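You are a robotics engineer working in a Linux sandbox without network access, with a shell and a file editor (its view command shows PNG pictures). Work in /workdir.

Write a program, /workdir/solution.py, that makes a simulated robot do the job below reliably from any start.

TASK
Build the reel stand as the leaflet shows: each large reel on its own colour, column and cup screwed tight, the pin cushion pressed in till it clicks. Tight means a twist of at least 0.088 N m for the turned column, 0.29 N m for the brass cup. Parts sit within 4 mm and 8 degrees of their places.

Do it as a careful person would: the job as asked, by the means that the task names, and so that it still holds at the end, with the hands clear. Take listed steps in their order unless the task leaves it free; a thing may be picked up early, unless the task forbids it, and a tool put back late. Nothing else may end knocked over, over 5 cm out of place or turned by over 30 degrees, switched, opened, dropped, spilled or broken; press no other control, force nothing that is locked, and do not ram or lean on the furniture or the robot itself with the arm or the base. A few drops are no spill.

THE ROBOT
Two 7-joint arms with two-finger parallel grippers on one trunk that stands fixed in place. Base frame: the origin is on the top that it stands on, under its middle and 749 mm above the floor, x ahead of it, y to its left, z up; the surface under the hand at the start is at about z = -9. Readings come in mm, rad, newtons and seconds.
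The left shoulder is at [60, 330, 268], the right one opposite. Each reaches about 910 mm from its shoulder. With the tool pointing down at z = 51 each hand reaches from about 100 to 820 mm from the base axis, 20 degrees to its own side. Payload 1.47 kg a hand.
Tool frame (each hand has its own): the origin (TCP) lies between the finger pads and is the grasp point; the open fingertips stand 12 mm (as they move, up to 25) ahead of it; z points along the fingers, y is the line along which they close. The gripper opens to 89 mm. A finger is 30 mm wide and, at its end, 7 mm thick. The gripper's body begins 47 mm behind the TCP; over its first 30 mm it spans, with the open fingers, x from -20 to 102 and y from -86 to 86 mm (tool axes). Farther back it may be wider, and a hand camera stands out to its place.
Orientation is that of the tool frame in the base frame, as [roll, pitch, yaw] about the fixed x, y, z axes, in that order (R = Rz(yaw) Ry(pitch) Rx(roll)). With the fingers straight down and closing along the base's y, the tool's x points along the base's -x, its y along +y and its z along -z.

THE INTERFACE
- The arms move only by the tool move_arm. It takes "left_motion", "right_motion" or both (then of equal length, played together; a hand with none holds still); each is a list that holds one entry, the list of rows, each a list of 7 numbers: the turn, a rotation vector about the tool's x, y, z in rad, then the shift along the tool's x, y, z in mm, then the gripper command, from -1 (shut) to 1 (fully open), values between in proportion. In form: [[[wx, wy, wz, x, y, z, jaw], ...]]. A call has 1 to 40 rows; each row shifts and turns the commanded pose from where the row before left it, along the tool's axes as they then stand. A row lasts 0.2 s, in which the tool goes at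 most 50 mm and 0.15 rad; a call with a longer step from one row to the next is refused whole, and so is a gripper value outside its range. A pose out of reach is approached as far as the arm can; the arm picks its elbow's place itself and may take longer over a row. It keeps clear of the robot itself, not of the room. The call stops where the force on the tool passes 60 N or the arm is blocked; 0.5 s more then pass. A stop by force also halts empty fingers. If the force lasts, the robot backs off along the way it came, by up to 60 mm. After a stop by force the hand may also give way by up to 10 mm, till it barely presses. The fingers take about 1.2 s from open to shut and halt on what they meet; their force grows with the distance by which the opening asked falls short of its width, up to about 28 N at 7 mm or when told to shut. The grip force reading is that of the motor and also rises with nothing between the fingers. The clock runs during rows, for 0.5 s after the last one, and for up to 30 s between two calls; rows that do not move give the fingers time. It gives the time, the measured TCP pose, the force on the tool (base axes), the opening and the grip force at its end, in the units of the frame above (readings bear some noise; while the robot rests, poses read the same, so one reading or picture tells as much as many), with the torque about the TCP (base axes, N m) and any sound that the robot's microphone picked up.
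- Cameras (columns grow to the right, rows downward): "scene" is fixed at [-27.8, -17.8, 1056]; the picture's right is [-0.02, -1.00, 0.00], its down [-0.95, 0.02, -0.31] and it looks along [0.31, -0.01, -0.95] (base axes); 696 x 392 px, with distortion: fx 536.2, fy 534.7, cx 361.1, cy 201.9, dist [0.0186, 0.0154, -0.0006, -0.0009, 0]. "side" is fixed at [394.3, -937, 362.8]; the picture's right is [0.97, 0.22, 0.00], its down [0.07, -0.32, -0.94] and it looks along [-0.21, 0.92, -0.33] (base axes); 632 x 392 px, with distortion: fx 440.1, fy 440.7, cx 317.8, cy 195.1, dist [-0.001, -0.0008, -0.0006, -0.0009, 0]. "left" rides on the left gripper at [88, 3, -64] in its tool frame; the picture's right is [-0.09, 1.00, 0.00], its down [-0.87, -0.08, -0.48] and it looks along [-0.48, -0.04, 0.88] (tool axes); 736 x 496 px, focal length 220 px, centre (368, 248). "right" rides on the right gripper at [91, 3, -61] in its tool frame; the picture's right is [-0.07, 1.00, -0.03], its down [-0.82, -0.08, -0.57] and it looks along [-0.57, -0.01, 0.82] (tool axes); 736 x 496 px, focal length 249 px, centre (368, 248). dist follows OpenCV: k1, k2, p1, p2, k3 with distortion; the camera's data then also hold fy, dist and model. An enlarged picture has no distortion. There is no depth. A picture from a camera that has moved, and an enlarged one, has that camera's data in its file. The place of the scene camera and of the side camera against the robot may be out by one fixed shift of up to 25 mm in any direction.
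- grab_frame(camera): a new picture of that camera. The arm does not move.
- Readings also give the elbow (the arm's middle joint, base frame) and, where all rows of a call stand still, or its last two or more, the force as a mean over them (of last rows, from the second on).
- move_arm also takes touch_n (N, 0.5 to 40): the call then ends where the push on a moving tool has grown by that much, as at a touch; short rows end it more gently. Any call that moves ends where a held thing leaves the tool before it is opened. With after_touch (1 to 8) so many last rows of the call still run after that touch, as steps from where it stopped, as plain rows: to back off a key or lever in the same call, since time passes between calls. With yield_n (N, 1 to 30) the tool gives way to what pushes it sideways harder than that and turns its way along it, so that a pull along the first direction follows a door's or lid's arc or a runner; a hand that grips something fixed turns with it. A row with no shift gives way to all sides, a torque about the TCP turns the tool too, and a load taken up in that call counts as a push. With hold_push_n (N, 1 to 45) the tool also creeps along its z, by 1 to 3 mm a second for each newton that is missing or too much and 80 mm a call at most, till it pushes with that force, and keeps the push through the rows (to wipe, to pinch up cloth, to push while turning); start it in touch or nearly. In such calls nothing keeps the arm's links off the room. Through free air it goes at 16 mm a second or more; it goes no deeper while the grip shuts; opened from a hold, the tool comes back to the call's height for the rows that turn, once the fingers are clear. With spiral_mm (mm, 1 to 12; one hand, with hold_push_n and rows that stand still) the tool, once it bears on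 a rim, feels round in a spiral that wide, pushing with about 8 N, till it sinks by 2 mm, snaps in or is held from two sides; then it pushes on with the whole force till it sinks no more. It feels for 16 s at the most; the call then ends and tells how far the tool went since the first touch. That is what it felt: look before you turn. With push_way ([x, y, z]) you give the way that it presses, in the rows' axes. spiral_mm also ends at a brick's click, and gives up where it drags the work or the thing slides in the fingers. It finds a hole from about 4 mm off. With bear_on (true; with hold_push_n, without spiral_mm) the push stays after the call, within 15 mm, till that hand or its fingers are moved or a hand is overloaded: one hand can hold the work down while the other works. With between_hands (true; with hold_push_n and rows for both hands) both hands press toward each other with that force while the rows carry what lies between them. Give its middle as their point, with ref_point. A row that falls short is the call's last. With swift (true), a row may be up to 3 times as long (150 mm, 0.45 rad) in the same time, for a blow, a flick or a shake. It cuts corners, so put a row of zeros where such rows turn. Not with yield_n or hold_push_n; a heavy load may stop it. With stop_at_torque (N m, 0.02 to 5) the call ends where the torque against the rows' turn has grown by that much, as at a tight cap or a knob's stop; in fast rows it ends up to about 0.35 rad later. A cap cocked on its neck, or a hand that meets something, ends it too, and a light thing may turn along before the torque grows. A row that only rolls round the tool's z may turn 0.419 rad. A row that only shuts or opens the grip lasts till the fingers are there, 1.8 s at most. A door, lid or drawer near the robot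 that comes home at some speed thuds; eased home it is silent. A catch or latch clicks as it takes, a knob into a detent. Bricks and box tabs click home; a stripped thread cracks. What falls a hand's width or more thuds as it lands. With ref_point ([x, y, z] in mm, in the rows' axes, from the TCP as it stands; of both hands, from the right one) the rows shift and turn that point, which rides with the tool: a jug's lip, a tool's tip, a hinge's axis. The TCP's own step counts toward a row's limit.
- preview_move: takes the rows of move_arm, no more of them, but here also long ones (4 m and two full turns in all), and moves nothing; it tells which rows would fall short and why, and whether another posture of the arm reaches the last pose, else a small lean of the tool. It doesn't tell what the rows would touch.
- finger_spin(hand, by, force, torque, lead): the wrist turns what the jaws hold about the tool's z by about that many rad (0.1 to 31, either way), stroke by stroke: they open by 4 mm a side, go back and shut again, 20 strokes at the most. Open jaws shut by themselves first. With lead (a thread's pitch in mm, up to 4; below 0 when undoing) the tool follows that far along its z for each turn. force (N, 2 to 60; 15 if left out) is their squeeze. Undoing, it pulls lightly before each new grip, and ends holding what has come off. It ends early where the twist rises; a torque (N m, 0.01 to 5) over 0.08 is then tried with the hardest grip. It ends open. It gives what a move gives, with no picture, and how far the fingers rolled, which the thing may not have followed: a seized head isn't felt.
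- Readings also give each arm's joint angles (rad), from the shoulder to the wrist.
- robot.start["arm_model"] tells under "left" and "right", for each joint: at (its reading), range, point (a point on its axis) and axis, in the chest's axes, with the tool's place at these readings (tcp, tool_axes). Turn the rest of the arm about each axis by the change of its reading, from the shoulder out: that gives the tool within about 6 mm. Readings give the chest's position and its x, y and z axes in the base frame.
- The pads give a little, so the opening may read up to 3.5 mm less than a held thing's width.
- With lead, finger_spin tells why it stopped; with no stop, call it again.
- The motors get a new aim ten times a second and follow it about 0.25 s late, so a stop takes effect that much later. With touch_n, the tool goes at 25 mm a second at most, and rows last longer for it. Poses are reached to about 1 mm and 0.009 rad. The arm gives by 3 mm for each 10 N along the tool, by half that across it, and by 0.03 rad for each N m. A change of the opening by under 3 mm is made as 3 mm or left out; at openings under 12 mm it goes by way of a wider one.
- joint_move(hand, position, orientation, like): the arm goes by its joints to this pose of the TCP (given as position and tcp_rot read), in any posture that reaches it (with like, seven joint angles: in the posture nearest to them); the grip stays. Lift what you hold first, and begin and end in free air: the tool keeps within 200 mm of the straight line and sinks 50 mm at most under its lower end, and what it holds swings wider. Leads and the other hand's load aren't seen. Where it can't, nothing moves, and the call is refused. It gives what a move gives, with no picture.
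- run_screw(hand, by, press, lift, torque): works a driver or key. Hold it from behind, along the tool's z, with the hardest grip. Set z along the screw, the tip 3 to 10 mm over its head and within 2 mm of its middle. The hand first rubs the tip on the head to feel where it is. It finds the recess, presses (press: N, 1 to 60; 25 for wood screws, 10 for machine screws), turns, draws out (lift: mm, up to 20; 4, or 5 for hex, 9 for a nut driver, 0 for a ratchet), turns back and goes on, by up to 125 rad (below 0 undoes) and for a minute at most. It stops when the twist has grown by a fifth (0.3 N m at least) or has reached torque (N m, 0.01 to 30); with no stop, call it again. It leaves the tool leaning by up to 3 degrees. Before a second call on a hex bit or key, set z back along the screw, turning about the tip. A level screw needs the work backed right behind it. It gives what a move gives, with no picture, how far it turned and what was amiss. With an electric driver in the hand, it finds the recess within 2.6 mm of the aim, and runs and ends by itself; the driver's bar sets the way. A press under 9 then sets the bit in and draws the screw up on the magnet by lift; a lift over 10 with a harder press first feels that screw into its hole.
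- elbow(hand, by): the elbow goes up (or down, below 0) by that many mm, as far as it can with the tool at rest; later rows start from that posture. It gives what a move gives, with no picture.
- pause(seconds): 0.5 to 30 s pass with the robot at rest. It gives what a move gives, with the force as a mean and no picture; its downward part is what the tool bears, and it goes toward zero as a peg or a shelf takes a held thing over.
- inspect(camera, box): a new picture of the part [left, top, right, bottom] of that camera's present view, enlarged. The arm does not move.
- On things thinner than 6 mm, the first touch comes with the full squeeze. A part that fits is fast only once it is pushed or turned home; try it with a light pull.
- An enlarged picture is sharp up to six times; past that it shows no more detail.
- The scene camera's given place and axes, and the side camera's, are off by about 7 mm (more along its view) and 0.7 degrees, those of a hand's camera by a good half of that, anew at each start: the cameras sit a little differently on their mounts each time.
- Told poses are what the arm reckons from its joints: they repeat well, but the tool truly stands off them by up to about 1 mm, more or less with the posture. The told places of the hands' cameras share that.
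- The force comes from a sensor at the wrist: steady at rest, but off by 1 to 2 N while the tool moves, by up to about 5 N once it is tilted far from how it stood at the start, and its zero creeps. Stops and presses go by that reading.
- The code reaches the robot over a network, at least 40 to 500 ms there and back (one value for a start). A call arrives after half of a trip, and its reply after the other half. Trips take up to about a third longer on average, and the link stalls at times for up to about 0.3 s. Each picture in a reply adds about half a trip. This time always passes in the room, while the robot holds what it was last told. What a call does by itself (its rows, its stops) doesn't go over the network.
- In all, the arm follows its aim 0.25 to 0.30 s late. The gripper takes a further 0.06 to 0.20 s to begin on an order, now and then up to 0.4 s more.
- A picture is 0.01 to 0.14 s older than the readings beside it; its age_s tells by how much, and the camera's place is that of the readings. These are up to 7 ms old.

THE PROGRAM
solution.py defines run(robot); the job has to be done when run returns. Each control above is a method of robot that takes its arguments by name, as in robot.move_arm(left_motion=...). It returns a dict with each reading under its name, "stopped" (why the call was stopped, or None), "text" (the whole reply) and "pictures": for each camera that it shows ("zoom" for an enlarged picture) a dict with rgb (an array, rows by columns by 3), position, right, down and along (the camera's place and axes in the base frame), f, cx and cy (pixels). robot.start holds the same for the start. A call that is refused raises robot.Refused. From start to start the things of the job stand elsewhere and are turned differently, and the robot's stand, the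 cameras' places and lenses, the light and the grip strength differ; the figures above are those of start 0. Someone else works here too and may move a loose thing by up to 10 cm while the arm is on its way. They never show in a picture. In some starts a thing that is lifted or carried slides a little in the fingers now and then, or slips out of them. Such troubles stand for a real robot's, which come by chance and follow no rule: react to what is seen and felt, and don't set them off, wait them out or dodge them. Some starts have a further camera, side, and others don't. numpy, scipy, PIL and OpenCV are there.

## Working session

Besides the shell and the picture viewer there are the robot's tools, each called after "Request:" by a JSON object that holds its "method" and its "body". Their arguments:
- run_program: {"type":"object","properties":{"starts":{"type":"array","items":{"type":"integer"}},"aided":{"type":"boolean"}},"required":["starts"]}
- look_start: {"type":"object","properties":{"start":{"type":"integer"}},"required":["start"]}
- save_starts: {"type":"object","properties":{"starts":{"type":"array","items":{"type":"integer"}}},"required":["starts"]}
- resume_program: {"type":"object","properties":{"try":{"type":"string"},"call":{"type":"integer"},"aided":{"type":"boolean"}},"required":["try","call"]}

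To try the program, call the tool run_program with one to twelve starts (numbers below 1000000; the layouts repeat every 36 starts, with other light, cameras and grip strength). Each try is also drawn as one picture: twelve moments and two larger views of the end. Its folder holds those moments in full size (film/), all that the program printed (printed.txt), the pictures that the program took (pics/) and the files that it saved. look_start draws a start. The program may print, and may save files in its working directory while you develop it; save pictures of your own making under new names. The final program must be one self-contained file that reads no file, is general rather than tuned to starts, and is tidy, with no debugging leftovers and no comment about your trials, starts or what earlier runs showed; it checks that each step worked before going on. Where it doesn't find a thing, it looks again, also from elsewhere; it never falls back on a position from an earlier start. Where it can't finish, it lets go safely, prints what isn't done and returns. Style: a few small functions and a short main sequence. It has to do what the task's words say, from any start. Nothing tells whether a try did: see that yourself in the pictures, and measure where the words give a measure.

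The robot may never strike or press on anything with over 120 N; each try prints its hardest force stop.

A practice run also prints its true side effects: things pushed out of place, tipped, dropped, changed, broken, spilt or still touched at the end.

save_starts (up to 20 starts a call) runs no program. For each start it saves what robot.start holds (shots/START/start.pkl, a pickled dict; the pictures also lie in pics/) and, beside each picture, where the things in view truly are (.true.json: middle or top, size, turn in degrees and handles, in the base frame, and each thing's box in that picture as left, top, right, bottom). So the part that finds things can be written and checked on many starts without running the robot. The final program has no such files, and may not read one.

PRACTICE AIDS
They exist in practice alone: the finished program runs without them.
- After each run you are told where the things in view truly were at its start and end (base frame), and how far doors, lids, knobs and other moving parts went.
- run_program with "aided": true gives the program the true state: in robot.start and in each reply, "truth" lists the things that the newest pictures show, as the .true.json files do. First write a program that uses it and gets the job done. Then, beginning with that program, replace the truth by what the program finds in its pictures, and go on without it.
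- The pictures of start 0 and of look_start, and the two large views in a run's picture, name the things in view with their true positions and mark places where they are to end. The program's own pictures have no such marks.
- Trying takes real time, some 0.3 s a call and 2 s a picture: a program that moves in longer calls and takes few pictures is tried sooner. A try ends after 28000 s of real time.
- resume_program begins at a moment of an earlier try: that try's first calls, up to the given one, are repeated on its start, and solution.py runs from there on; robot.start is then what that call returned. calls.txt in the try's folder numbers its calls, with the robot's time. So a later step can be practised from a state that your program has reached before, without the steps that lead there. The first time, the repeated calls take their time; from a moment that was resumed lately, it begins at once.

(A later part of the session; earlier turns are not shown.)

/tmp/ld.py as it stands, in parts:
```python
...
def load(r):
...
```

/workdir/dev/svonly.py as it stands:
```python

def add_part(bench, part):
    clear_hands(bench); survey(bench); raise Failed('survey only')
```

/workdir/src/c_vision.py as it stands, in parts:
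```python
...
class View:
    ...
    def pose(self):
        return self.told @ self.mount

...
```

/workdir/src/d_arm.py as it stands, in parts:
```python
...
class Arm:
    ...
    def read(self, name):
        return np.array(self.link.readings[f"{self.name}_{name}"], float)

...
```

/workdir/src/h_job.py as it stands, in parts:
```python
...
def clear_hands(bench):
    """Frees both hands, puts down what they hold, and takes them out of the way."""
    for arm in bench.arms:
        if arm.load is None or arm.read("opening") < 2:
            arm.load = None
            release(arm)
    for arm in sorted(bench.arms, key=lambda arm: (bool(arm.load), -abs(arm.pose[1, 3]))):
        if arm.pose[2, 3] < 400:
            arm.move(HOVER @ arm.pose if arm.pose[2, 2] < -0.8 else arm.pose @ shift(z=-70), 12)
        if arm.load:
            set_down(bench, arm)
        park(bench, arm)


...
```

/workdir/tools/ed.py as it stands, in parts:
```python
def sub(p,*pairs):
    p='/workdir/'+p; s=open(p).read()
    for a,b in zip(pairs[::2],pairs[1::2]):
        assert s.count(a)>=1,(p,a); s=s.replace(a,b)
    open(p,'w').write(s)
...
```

Request:
{"method": "run_program", "body": {"starts": [11,23,24,25,26,27,28], "aided": true}}

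```text
start 11: the program ran to its end; ended at 152 s after 97 calls; force stops 0; side effects: none; picture: runs/025_start11/film.png
truly, at the start (base frame, mm): reel stand base middle [304.0, 24.0, 16.0], turned -119.0 degrees; large red reel middle [574.0, -301.0, 11.0], turned 62.0 degrees; large yellow reel middle [421.0, -357.0, 11.0], turned 160.0 degrees; large green reel middle [243.0, -368.0, 11.0], turned -103.0 degrees; large blue reel middle [500.0, -198.0, 11.0], turned -158.0 degrees; large pink reel middle [158.0, 214.0, 11.0], turned 39.0 degrees; upper tier middle [293.0, -253.0, 4.0], turned -132.0 degrees; brass pin middle [412.0, -140.0, 16.0], turned 94.0 degrees; small white reel middle [455.0, -50.0, 4.0], turned -176.0 degrees; brass pin middle [412.0, -174.0, 16.0], turned -5.0 degrees; small white reel middle [303.0, 301.0, 4.0], turned -149.0 degrees; brass pin middle [413.0, -208.0, 16.0], turned 40.0 degrees; small white reel middle [447.0, -298.0, 4.0], turned 143.0 degrees; brass pin middle [413.0, -243.0, 16.0], turned 160.0 degrees; small white reel middle [329.0, 248.0, 4.0], turned 31.0 degrees; turned column middle [133.0, -19.0, 4.0], turned 163.0 degrees
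truly, at the end (base frame, mm): reel stand base middle [304.0, 24.0, 16.0], turned -119.0 degrees; large red reel middle [574.0, -301.0, 11.0], turned 62.0 degrees; large yellow reel middle [421.0, -357.0, 11.0], turned 160.0 degrees; large green reel middle [243.0, -368.0, 11.0], turned -103.0 degrees; large blue reel middle [500.0, -198.0, 11.0], turned -158.0 degrees; large pink reel middle [158.0, 214.0, 11.0], turned 39.0 degrees; upper tier middle [293.0, -253.0, 4.0], turned -132.0 degrees; brass pin middle [412.0, -140.0, 16.0], turned 94.0 degrees; small white reel middle [455.0, -50.0, 4.0], turned -176.0 degrees; brass pin middle [412.0, -174.0, 16.0], turned -5.0 degrees; small white reel middle [303.0, 301.0, 4.0], turned -149.0 degrees; brass pin middle [413.0, -208.0, 16.0], turned 40.0 degrees; small white reel middle [447.0, -298.0, 4.0], turned 143.0 degrees; brass pin middle [413.0, -243.0, 16.0], turned 160.0 degrees; small white reel middle [329.0, 248.0, 4.0], turned 31.0 degrees; turned column middle [133.0, -19.0, 4.0], turned 163.0 degrees
Stopped, as survey only. Not done: column, large reel, large reel, large reel, large reel, large reel, tier, cup, pin, pin, pin, pin, small reel, small reel, small reel, small reel, cushion.

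start 23: the program ran to its end; ended at 152 s after 97 calls; force stops 0; side effects: none; picture: runs/025_start23/film.png
truly, at the start (base frame, mm): reel stand base middle [319.0, 7.0, 23.0], turned -96.0 degrees; large red reel middle [506.0, -270.0, 18.0], turned 161.0 degrees; large yellow reel middle [162.0, 37.0, 18.0], turned -179.0 degrees; large green reel middle [318.0, 272.0, 18.0], turned -150.0 degrees; large blue reel middle [171.0, 344.0, 18.0], turned 170.0 degrees; large pink reel middle [472.0, 59.0, 18.0], turned 152.0 degrees; upper tier middle [218.0, -251.0, 10.0], turned -62.0 degrees; brass pin middle [363.0, -144.0, 23.0], turned 79.0 degrees; small white reel middle [438.0, -297.0, 11.0], turned -178.0 degrees; brass pin middle [381.0, -175.0, 23.0], turned -8.0 degrees; small white reel middle [455.0, 270.0, 11.0], turned -7.0 degrees; brass pin middle [399.0, -206.0, 23.0], turned 5.0 degrees; small white reel middle [261.0, 168.0, 11.0], turned 159.0 degrees; brass pin middle [417.0, -237.0, 23.0], turned 175.0 degrees; small white reel middle [101.0, -236.0, 11.0], turned 6.0 degrees; turned column middle [396.0, 158.0, 11.0], turned -55.0 degrees
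truly, at the end (base frame, mm): reel stand base middle [319.0, 7.0, 23.0], turned -96.0 degrees; large red reel middle [506.0, -270.0, 18.0], turned 161.0 degrees; large yellow reel middle [162.0, 37.0, 18.0], turned -179.0 degrees; large green reel middle [318.0, 272.0, 18.0], turned -150.0 degrees; large blue reel middle [171.0, 344.0, 18.0], turned 170.0 degrees; large pink reel middle [472.0, 59.0, 18.0], turned 152.0 degrees; upper tier middle [218.0, -251.0, 10.0], turned -62.0 degrees; brass pin middle [363.0, -144.0, 23.0], turned 79.0 degrees; small white reel middle [438.0, -297.0, 11.0], turned -178.0 degrees; brass pin middle [381.0, -175.0, 23.0], turned -8.0 degrees; small white reel middle [455.0, 270.0, 11.0], turned -7.0 degrees; brass pin middle [399.0, -206.0, 23.0], turned 5.0 degrees; small white reel middle [261.0, 168.0, 11.0], turned 159.0 degrees; brass pin middle [417.0, -237.0, 23.0], turned 175.0 degrees; small white reel middle [101.0, -236.0, 11.0], turned 6.0 degrees; turned column middle [396.0, 158.0, 11.0], turned -55.0 degrees
Stopped, as survey only. Not done: column, large reel, large reel, large reel, large reel, large reel, tier, cup, pin, pin, pin, pin, small reel, small reel, small reel, small reel, cushion.

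start 24: the program ran to its end; ended at 11 s after 10 calls; force stops 0; side effects: none; picture: runs/025_start24/film.png
truly, at the start (base frame, mm): reel stand base middle [268.0, -90.0, 22.0], turned -105.0 degrees; large red reel middle [380.0, -39.0, 18.0], turned 65.0 degrees; large yellow reel middle [284.0, -459.0, 18.0], turned 99.0 degrees; large green reel middle [448.0, 104.0, 18.0], turned -127.0 degrees; large blue reel middle [284.0, -348.0, 18.0], turned -135.0 degrees; large pink reel middle [272.0, 167.0, 18.0], turned 154.0 degrees; upper tier middle [24.0, -161.0, 10.0], turned -34.0 degrees; brass pin middle [361.0, -275.0, 22.0], turned -58.0 degrees; small white reel middle [139.0, 115.0, 11.0], turned -10.0 degrees; brass pin middle [361.0, -308.0, 22.0], turned 12.0 degrees; small white reel middle [221.0, 67.0, 11.0], turned 119.0 degrees; brass pin middle [361.0, -342.0, 22.0], turned 50.0 degrees; small white reel middle [133.0, -463.0, 11.0], turned 3.0 degrees; brass pin middle [362.0, -376.0, 22.0], turned 36.0 degrees; small white reel middle [240.0, -297.0, 11.0], turned 1.0 degrees; turned column middle [248.0, 283.0, 11.0], turned 175.0 degrees
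truly, at the end (base frame, mm): reel stand base middle [268.0, -90.0, 22.0], turned -105.0 degrees; large red reel middle [380.0, -39.0, 18.0], turned 65.0 degrees; large yellow reel middle [284.0, -459.0, 18.0], turned 99.0 degrees; large green reel middle [448.0, 104.0, 18.0], turned -127.0 degrees; large blue reel middle [284.0, -348.0, 18.0], turned -135.0 degrees; large pink reel middle [272.0, 167.0, 18.0], turned 154.0 degrees; upper tier middle [24.0, -161.0, 10.0], turned -34.0 degrees; brass pin middle [361.0, -275.0, 22.0], turned -58.0 degrees; small white reel middle [139.0, 115.0, 11.0], turned -10.0 degrees; brass pin middle [361.0, -308.0, 22.0], turned 12.0 degrees; small white reel middle [221.0, 67.0, 11.0], turned 119.0 degrees; brass pin middle [361.0, -342.0, 22.0], turned 50.0 degrees; small white reel middle [133.0, -463.0, 11.0], turned 3.0 degrees; brass pin middle [362.0, -376.0, 22.0], turned 36.0 degrees; small white reel middle [240.0, -297.0, 11.0], turned 1.0 degrees; turned column middle [248.0, 283.0, 11.0], turned 175.0 degrees
Stopped, as joint_move was refused: it found no way there; nothing moved. Not done: column, large reel, large reel, large reel, large reel, large reel, tier, cup, pin, pin, pin, pin, small reel, small reel, small reel, small reel, cushion.
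The hands could not be cleared: joint_move was refused: it found no way there; nothing moved.

start 25: the program ran to its end; ended at 9 s after 10 calls; force stops 0; side effects: none; picture: runs/025_start25/film.png
truly, at the start (base frame, mm): reel stand base middle [313.0, 12.0, 23.0], turned -94.0 degrees; large red reel middle [472.0, 111.0, 18.0], turned 21.0 degrees; large yellow reel middle [301.0, -333.0, 18.0], turned 52.0 degrees; large green reel middle [358.0, 203.0, 18.0], turned -179.0 degrees; large blue reel middle [150.0, 224.0, 18.0], turned -15.0 degrees; large pink reel middle [76.0, 155.0, 18.0], turned 123.0 degrees; upper tier middle [241.0, -200.0, 9.0], turned -67.0 degrees; brass pin middle [501.0, -83.0, 23.0], turned 9.0 degrees; small white reel middle [379.0, -195.0, 10.0], turned -84.0 degrees; brass pin middle [490.0, -121.0, 23.0], turned -33.0 degrees; small white reel middle [462.0, 311.0, 10.0], turned 23.0 degrees; brass pin middle [480.0, -158.0, 23.0], turned -90.0 degrees; small white reel middle [418.0, -291.0, 10.0], turned 55.0 degrees; brass pin middle [469.0, -195.0, 23.0], turned -6.0 degrees; turned column middle [195.0, 137.0, 10.0], turned -117.0 degrees; brass cup middle [390.0, -402.0, 10.0], turned 46.0 degrees
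truly, at the end (base frame, mm): reel stand base middle [313.0, 12.0, 23.0], turned -94.0 degrees; large red reel middle [472.0, 111.0, 18.0], turned 21.0 degrees; large yellow reel middle [301.0, -333.0, 18.0], turned 52.0 degrees; large green reel middle [358.0, 203.0, 18.0], turned -179.0 degrees; large blue reel middle [150.0, 224.0, 18.0], turned -15.0 degrees; large pink reel middle [76.0, 155.0, 18.0], turned 123.0 degrees; upper tier middle [241.0, -200.0, 9.0], turned -67.0 degrees; brass pin middle [501.0, -83.0, 23.0], turned 9.0 degrees; small white reel middle [379.0, -195.0, 10.0], turned -84.0 degrees; brass pin middle [490.0, -121.0, 23.0], turned -33.0 degrees; small white reel middle [462.0, 311.0, 10.0], turned 23.0 degrees; brass pin middle [480.0, -158.0, 23.0], turned -90.0 degrees; small white reel middle [418.0, -291.0, 10.0], turned 55.0 degrees; brass pin middle [469.0, -195.0, 23.0], turned -6.0 degrees; small white reel middle [156.0, 35.0, 10.0], turned 107.0 degrees; turned column middle [195.0, 137.0, 10.0], turned -117.0 degrees
Stopped, as joint_move was refused: it found no way there; nothing moved. Not done: column, large reel, large reel, large reel, large reel, large reel, tier, cup, pin, pin, pin, pin, small reel, small reel, small reel, small reel, cushion.
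The hands could not be cleared: joint_move was refused: it found no way there; nothing moved.

start 26: the program ran to its end; ended at 155 s after 101 calls; force stops 0; side effects: none; picture: runs/025_start26/film.png
truly, at the start (base frame, mm): reel stand base middle [295.0, 87.0, 23.0], turned -86.0 degrees; large red reel middle [454.0, 364.0, 18.0], turned -7.0 degrees; large yellow reel middle [312.0, 434.0, 18.0], turned 144.0 degrees; large green reel middle [563.0, -112.0, 18.0], turned -79.0 degrees; large blue reel middle [503.0, -151.0, 18.0], turned 113.0 degrees; large pink reel middle [157.0, 429.0, 18.0], turned 112.0 degrees; upper tier middle [260.0, -212.0, 11.0], turned -44.0 degrees; brass pin middle [390.0, -55.0, 23.0], turned 70.0 degrees; small white reel middle [401.0, -245.0, 11.0], turned -61.0 degrees; brass pin middle [391.0, -90.0, 23.0], turned -10.0 degrees; small white reel middle [296.0, -352.0, 11.0], turned 91.0 degrees; brass pin middle [392.0, -124.0, 23.0], turned 90.0 degrees; small white reel middle [180.0, 272.0, 11.0], turned 116.0 degrees; brass pin middle [394.0, -159.0, 23.0], turned -178.0 degrees; small white reel middle [468.0, -208.0, 11.0], turned -19.0 degrees; turned column middle [457.0, 95.0, 11.0], turned -100.0 degrees
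truly, at the end (base frame, mm): reel stand base middle [295.0, 87.0, 23.0], turned -86.0 degrees; large red reel middle [454.0, 364.0, 18.0], turned -7.0 degrees; large yellow reel middle [312.0, 434.0, 18.0], turned 144.0 degrees; large green reel middle [563.0, -112.0, 18.0], turned -79.0 degrees; large blue reel middle [503.0, -151.0, 18.0], turned 113.0 degrees; large pink reel middle [157.0, 429.0, 18.0], turned 112.0 degrees; upper tier middle [260.0, -212.0, 11.0], turned -44.0 degrees; brass pin middle [390.0, -55.0, 23.0], turned 70.0 degrees; small white reel middle [401.0, -245.0, 11.0], turned -61.0 degrees; brass pin middle [391.0, -90.0, 23.0], turned -10.0 degrees; small white reel middle [296.0, -352.0, 11.0], turned 91.0 degrees; brass pin middle [392.0, -124.0, 23.0], turned 90.0 degrees; small white reel middle [180.0, 272.0, 11.0], turned 116.0 degrees; brass pin middle [394.0, -159.0, 23.0], turned -178.0 degrees; small white reel middle [468.0, -208.0, 11.0], turned -19.0 degrees; turned column middle [457.0, 95.0, 11.0], turned -100.0 degrees
Stopped, as survey only. Not done: column, large reel, large reel, large reel, large reel, large reel, tier, cup, pin, pin, pin, pin, small reel, small reel, small reel, small reel, cushion.

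start 27: the program ran to its end; ended at 152 s after 97 calls; force stops 0; side effects: none; picture: runs/025_start27/film.png
truly, at the start (base frame, mm): reel stand base middle [255.0, 122.0, 26.0], turned 77.0 degrees; large red reel middle [528.0, -127.0, 21.0], turned -91.0 degrees; large yellow reel middle [476.0, -67.0, 21.0], turned -132.0 degrees; large green reel middle [544.0, -243.0, 21.0], turned 175.0 degrees; large blue reel middle [333.0, 267.0, 21.0], turned 136.0 degrees; large pink reel middle [268.0, 376.0, 21.0], turned -87.0 degrees; upper tier middle [144.0, -170.0, 13.0], turned -101.0 degrees; brass pin middle [382.0, -75.0, 26.0], turned -35.0 degrees; small white reel middle [419.0, 212.0, 14.0], turned 0.0 degrees; brass pin middle [397.0, -109.0, 26.0], turned -49.0 degrees; small white reel middle [192.0, 339.0, 14.0], turned 88.0 degrees; brass pin middle [412.0, -144.0, 26.0], turned -87.0 degrees; small white reel middle [416.0, 399.0, 14.0], turned -63.0 degrees; brass pin middle [427.0, -178.0, 26.0], turned -127.0 degrees; small white reel middle [461.0, -284.0, 14.0], turned 126.0 degrees; turned column middle [429.0, 311.0, 14.0], turned -122.0 degrees
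truly, at the end (base frame, mm): reel stand base middle [255.0, 122.0, 26.0], turned 77.0 degrees; large red reel middle [528.0, -127.0, 21.0], turned -91.0 degrees; large yellow reel middle [476.0, -67.0, 21.0], turned -132.0 degrees; large green reel middle [544.0, -243.0, 21.0], turned 175.0 degrees; large blue reel middle [333.0, 267.0, 21.0], turned 136.0 degrees; large pink reel middle [268.0, 376.0, 21.0], turned -87.0 degrees; upper tier middle [144.0, -170.0, 13.0], turned -101.0 degrees; brass pin middle [382.0, -75.0, 26.0], turned -35.0 degrees; small white reel middle [419.0, 212.0, 14.0], turned 0.0 degrees; brass pin middle [397.0, -109.0, 26.0], turned -49.0 degrees; small white reel middle [192.0, 339.0, 14.0], turned 88.0 degrees; brass pin middle [412.0, -144.0, 26.0], turned -87.0 degrees; small white reel middle [416.0, 399.0, 14.0], turned -63.0 degrees; brass pin middle [427.0, -178.0, 26.0], turned -127.0 degrees; small white reel middle [461.0, -284.0, 14.0], turned 126.0 degrees; turned column middle [429.0, 311.0, 14.0], turned -122.0 degrees
Stopped, as survey only. Not done: column, large reel, large reel, large reel, large reel, large reel, tier, cup, pin, pin, pin, pin, small reel, small reel, small reel, small reel, cushion.

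start 28: the program ran to its end; ended at 170 s after 96 calls; force stops 0; side effects: none; picture: runs/025_start28/film.png
truly, at the start (base frame, mm): reel stand base middle [270.0, 60.0, 27.0], turned -97.0 degrees; large red reel middle [426.0, -314.0, 21.0], turned 69.0 degrees; large yellow reel middle [94.0, 144.0, 21.0], turned 32.0 degrees; large green reel middle [167.0, 179.0, 21.0], turned 101.0 degrees; large blue reel middle [291.0, 222.0, 21.0], turned 131.0 degrees; large pink reel middle [293.0, 382.0, 21.0], turned -110.0 degrees; upper tier middle [171.0, -140.0, 13.0], turned 36.0 degrees; brass pin middle [403.0, -91.0, 27.0], turned -97.0 degrees; small white reel middle [501.0, 299.0, 14.0], turned -136.0 degrees; brass pin middle [396.0, -128.0, 27.0], turned 114.0 degrees; small white reel middle [397.0, 407.0, 14.0], turned -11.0 degrees; brass pin middle [388.0, -165.0, 27.0], turned -121.0 degrees; small white reel middle [317.0, -128.0, 14.0], turned -119.0 degrees; brass pin middle [381.0, -201.0, 27.0], turned -89.0 degrees; small white reel middle [314.0, -304.0, 14.0], turned 178.0 degrees; turned column middle [379.0, 232.0, 14.0], turned -163.0 degrees
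truly, at the end (base frame, mm): reel stand base middle [270.0, 60.0, 27.0], turned -97.0 degrees; large red reel middle [426.0, -314.0, 21.0], turned 69.0 degrees; large yellow reel middle [94.0, 144.0, 21.0], turned 32.0 degrees; large green reel middle [167.0, 179.0, 21.0], turned 101.0 degrees; large blue reel middle [291.0, 222.0, 21.0], turned 131.0 degrees; large pink reel middle [293.0, 382.0, 21.0], turned -110.0 degrees; upper tier middle [171.0, -140.0, 13.0], turned 36.0 degrees; brass pin middle [403.0, -91.0, 27.0], turned -97.0 degrees; small white reel middle [501.0, 299.0, 14.0], turned -136.0 degrees; brass pin middle [396.0, -128.0, 27.0], turned 114.0 degrees; small white reel middle [397.0, 407.0, 14.0], turned -11.0 degrees; brass pin middle [388.0, -165.0, 27.0], turned -121.0 degrees; small white reel middle [317.0, -128.0, 14.0], turned -119.0 degrees; brass pin middle [381.0, -201.0, 27.0], turned -89.0 degrees; small white reel middle [314.0, -304.0, 14.0], turned 178.0 degrees; turned column middle [379.0, 232.0, 14.0], turned -163.0 degrees
Stopped, as survey only. Not done: column, large reel, large reel, large reel, large reel, large reel, tier, cup, pin, pin, pin, pin, small reel, small reel, small reel, small reel, cushion.
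```

```bash
cd /workdir && cat runs/025_start24/calls.txt | cut -c1-260; cat runs/025_start25/calls.txt | cut -c1-260; python3 - <<'E'
import pickle,numpy as np
np.set_printoptions(precision=1,suppress=True,linewidth=200)
for i in list(range(37))+[39,75]:
    s=pickle.load(open(f'shots/{i}/start.pkl','rb'))
    print(i,*[f"{np.round(s[h+'_position']).astype(int)} {s[h+'_tcp_rot'][2]:.1f} {np.array(s[h+'_joint angles'])}" for h in('left','right')])
E
```

```text
1 0.3 s grab_frame
2 1.0 s grab_frame
3 3.4 s move_arm
4 5.5 s move_arm
5 6.7 s move_arm
6 7.9 s move_arm
7 9.6 s move_arm
8 10.7 s move_arm
1 0.2 s grab_frame
2 0.5 s grab_frame
3 2.2 s move_arm
4 4.0 s move_arm
5 5.0 s move_arm
6 6.0 s move_arm
7 7.2 s move_arm
8 8.2 s move_arm
0 [460  48 246] -3.1 [ 0.4  0.1  0.2  1.9 -0.   1.2 -2.5] [ 351 -301  342] -3.1 [ 1.2 -0.9 -0.7  2.2 -0.5  1.7 -2.4]
1 [381 263 332] -3.1 [ 0.8 -0.6 -0.4  2.2 -0.2  1.5 -2.7] [459 -64 240] -3.1 [ 0.5  0.   0.1  2.  -0.   1.1 -2.5]
2 [444 128 267] -3.1 [ 0.8 -0.1 -0.3  2.1 -0.   1.2 -2.6] [ 418 -198  285] 3.1 [ 1.1 -0.4 -0.7  2.2 -0.3  1.3 -2.5]
3 [412 211 259] -3.1 [ 1.3 -0.5 -0.8  2.3 -0.4  1.3 -2.5] [ 475 -122  281] -3.1 [ 0.4 -0.   0.1  1.9  0.   1.2 -2.7]
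4 [ 83 623 248] -3.1 [-1.4 -0.6 -0.1  2.5 -0.   1.2  1.7] [462 -18 240] 3.1 [ 0.6  0.1  0.1  1.9 -0.   1.2 -2.5]
5 [367 282 322] -3.1 [ 0.6 -0.6 -0.3  2.3 -0.2  1.4 -2.8] [462 -31 318] 3.1 [ 0.5  0.1  0.2  1.7 -0.   1.4 -2.5]
6 [342 190 339] 3.1 [ 0.9 -0.6 -0.3  2.2 -0.2  1.5 -2.5] [ 436 -155  239] 3.1 [ 1.2 -0.2 -0.7  2.2 -0.2  1.1 -2.6]
7 [459  56 243] -3.1 [ 0.4  0.   0.2  2.  -0.   1.1 -2.5] [ 418 -486  270] -3.1 [-1.2 -0.4  0.7  2.2  0.2  1.2  2.5]
8 [428 174 302] -3.1 [ 1.3 -0.4 -0.7  2.1 -0.3  1.3 -2.5] [ 360 -154  334] -3.1 [ 1.1 -0.5 -0.4  2.2 -0.2  1.4 -2.4]
9 [387 253 285] -3.1 [ 0.8 -0.6 -0.5  2.3 -0.3  1.3 -2.7] [459 -60 257] 3.1 [ 0.5  0.   0.1  1.9 -0.   1.2 -2.5]
10 [372 276 333] 3.1 [ 0.8 -0.6 -0.4  2.2 -0.2  1.5 -2.7] [389 -44 295] 3.1 [ 0.6 -0.1  0.1  2.   0.   1.3 -2.4]
11 [357 160 332] 3.1 [ 0.9 -0.5 -0.3  2.2 -0.1  1.4 -2.5] [ 463 -254  252] -3.1 [ 1.6 -0.7 -1.1  2.2 -0.6  1.3 -2.4]
12 [484 426 282] 3.1 [-1.2 -0.2  0.9  2.   0.2  1.3  2.8] [462 -25 273] -3.1 [ 0.5  0.1  0.1  1.8 -0.   1.2 -2.5]
13 [441 139 269] -3.1 [ 0.8 -0.2 -0.3  2.1 -0.1  1.2 -2.6] [ 411 -213  295] 3.1 [ 1.1 -0.5 -0.7  2.2 -0.3  1.3 -2.5]
14 [428 274 297] -3.1 [ 1.2 -0.6 -0.8  2.2 -0.4  1.4 -2.6] [ 362 -149  331] -3.1 [ 1.  -0.5 -0.4  2.2 -0.2  1.4 -2.4]
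15 [412 441 324] 3.1 [-0.9 -0.4  0.5  2.1  0.2  1.4  2.6] [462   6 310] -3.1 [ 0.5  0.2  0.2  1.6 -0.   1.4 -2.4]
16 [463  -8 286] 3.1 [ 0.5  0.2  0.2  1.7 -0.   1.3 -2.4] [ 447 -459  248] 3.1 [-1.1 -0.3  0.7  2.2  0.2  1.2  2.6]
17 [462 412 232] -3.1 [-0.8 -0.2  0.6  2.2  0.1  1.1  2.8] [ 448 -119  237] -3.1 [ 0.6 -0.1 -0.1  2.1 -0.   1.1 -2.6]
18 [419 261 283] 3.1 [ 0.7 -0.4 -0.4  2.3 -0.2  1.3 -2.8] [384 -75 292] 3.1 [ 0.7 -0.2 -0.   2.1 -0.   1.3 -2.5]
19 [420 483 323] 3.1 [-0.8 -0.3  0.4  2.1  0.1  1.4  2.6] [461  40 270] 3.1 [ 0.6  0.2  0.1  1.6 -0.   1.3 -2.4]
20 [440 303 260] -3.1 [ 1.6 -1.  -1.1  2.2 -0.8  1.6 -2.4] [460 -54 238] -3.1 [ 0.5  0.   0.1  2.  -0.   1.1 -2.5]
21 [373 119 337] 3.1 [ 1.  -0.4 -0.3  2.1 -0.1  1.4 -2.4] [ 367 -138  332] 3.1 [ 1.  -0.4 -0.4  2.1 -0.2  1.4 -2.4]
22 [443 135 273] 3.1 [ 0.8 -0.2 -0.3  2.1 -0.1  1.2 -2.6] [ 430 -170  290] 3.1 [ 1.2 -0.3 -0.7  2.1 -0.2  1.3 -2.6]
23 [412 212 292] 3.1 [ 1.6 -0.8 -0.9  2.2 -0.6  1.5 -2.3] [ 451 -104  262] -3.1 [ 0.5 -0.1  0.1  2.   0.   1.2 -2.6]
24 [458 -62 216] 3.1 [ 0.7  0.3  0.1  1.7 -0.   1.1 -2.3] [ 408 -493  253] -3.1 [-1.1 -0.4  0.6  2.3  0.2  1.2  2.5]
25 [463  -2 293] 3.1 [ 0.4  0.1  0.3  1.7 -0.   1.3 -2.4] [ 446 -460  268] 3.1 [-1.2 -0.3  0.8  2.2  0.2  1.2  2.6]
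26 [417 282 330] 3.1 [ 1.2 -0.6 -0.8  2.1 -0.4  1.5 -2.6] [ 373 -120  313] -3.1 [ 1.  -0.4 -0.3  2.1 -0.1  1.4 -2.4]
27 [452 454 274] -3.1 [-0.8 -0.2  0.5  2.1  0.1  1.2  2.7] [462 -33 274] 3.1 [ 0.5  0.1  0.2  1.8 -0.   1.2 -2.5]
28 [380 265 292] -3.1 [ 0.8 -0.6 -0.5  2.3 -0.3  1.4 -2.7] [383 -79 338] -3.1 [ 0.7 -0.2 -0.1  2.  -0.   1.4 -2.5]
29 [440 142 285] 3.1 [ 0.8 -0.2 -0.3  2.1 -0.1  1.3 -2.6] [ 364 -143  336] 3.1 [ 1.  -0.4 -0.4  2.1 -0.2  1.4 -2.4]
30 [507  26 254] 3.1 [ 0.2  0.2  0.4  1.7 -0.1  1.2 -2.5] [ 431 -504  342] -3.1 [-1.1 -0.3  0.6  2.   0.2  1.4  2.6]
31 [457 449 259] 3.1 [-1.1 -0.3  0.7  2.2  0.2  1.2  2.7] [457  70 269] -3.1 [ 0.7  0.3  0.1  1.5 -0.   1.3 -2.3]
32 [371 125 341] -3.1 [ 0.8 -0.4 -0.1  2.1 -0.1  1.4 -2.5] [ 435 -272  291] 3.1 [ 1.5 -0.8 -1.   2.2 -0.6  1.5 -2.4]
33 [358 159 347] -3.1 [ 0.9 -0.5 -0.3  2.1 -0.1  1.5 -2.5] [ 390 -250  287] 3.1 [ 1.1 -0.6 -0.7  2.3 -0.4  1.4 -2.5]
34 [448 115 286] 3.1 [ 0.6 -0.1 -0.1  2.  -0.   1.3 -2.6] [ 403 -315  302] 3.1 [ 1.3 -0.9 -0.9  2.2 -0.6  1.6 -2.5]
35 [537  38 269] -3.1 [ 0.1  0.3  0.6  1.6 -0.2  1.3 -2.5] [ 459 -404  325] 3.1 [-1.1 -0.4  0.8  2.   0.2  1.4  2.7]
36 [462  23 288] 3.1 [ 0.4  0.1  0.2  1.8 -0.   1.3 -2.5] [ 447 -352  302] 3.1 [ 1.4 -0.8 -1.   2.1 -0.7  1.6 -2.6]
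39 [406 221 287] 3.1 [ 1.2 -0.6 -0.7  2.2 -0.4  1.4 -2.5] [ 434 -161  274] 3.1 [ 1.2 -0.3 -0.7  2.1 -0.2  1.2 -2.6]
75 [405 223 275] 3.1 [ 0.5 -0.4 -0.2  2.3 -0.1  1.2 -2.8] [ 446 -122  244] 3.1 [ 0.6 -0.1 -0.1  2.1 -0.   1.1 -2.6]
```

```bash
cd /workdir && python3 - <<'E'
exec(open('/workdir/tools/ed.py').read())
sub('src/h_job.py','(bool(arm.load), -abs(arm.pose[1, 3]))','(bool(arm.load), arm.side * arm.pose[1, 3])')
E
cat tools/ed.py; tools/mk dev/hooks.py dev/svonly.py; grep -E "FAILED|calibrated" runs/024_start163/log.txt | head -4 | cut -c1-250;  grep -h calibrated runs/02[045]*/log.txt | sed 's/.*res/res/' | tr '\n' ';'
```

```text
def sub(p,*pairs):
    p='/workdir/'+p; s=open(p).read()
    for a,b in zip(pairs[::2],pairs[1::2]):
        assert s.count(a)>=1,(p,a); s=s.replace(a,b)
    open(p,'w').write(s)
def fn(p,name,new):
    """replace a top-level def (or a method, if name starts with spaces)"""
    import re
    p='/workdir/'+p; s=open(p).read(); ind=name[:len(name)-len(name.lstrip())]
    a=s.index('\n'+ind+'def '+name.strip()+'(')+1
    m=re.compile(r'\n\n+(?= {0,%d}\S)'%len(ind)).search(s,a); b=m.start()+1 if m else len(s)
    if not new and m: b=m.end()
    open(p,'w').write(s[:a]+new.lstrip('\n')+s[b:])
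1359 /workdir/solution.py
94 FAILED in calibrate the views of the base do not agree q 0.87
94 FAILED in survey the views of the base do not agree q 0.87
183 calibrated s 188.7 [214.   42.2  -0.8   0.    0.   16.7] mount [-5.2 -6.3  4.2  0.4  0.4  0.1] [-3.3 -0.1  3.2 -0.2  0.2 -0. ] res 2.75 views 14.0
446 FAILED in glide dropped for practice q 0.91
res 0.54 views 14.0;res 0.60 views 14.0;res 1.05 views 13.0;res 0.85 views 14.0;res 0.58 views 14.0;res 1.43 views 14.0;res 2.19 views 14.0;res 0.65 views 14.0;res 0.53 views 14.0;res 0.65 views 14.0;res 1.16 views 14.0;res 0.83 views 12.0;res 1.22 views 14.0;res 0.96 views 14.0;res 0.68 views 14.0;res 1.57 views 14.0;res 0.91 views 13.0;res 2.75 views 14.0;res 0.49 views 13.0;res 1.58 views 14.0;res 1.35 views 14.0;res 1.33 views 14.0;res 1.48 views 14.0;res 0.56 views 14.0;res 0.44 views 14.0;res 0.56 views 14.0;
```

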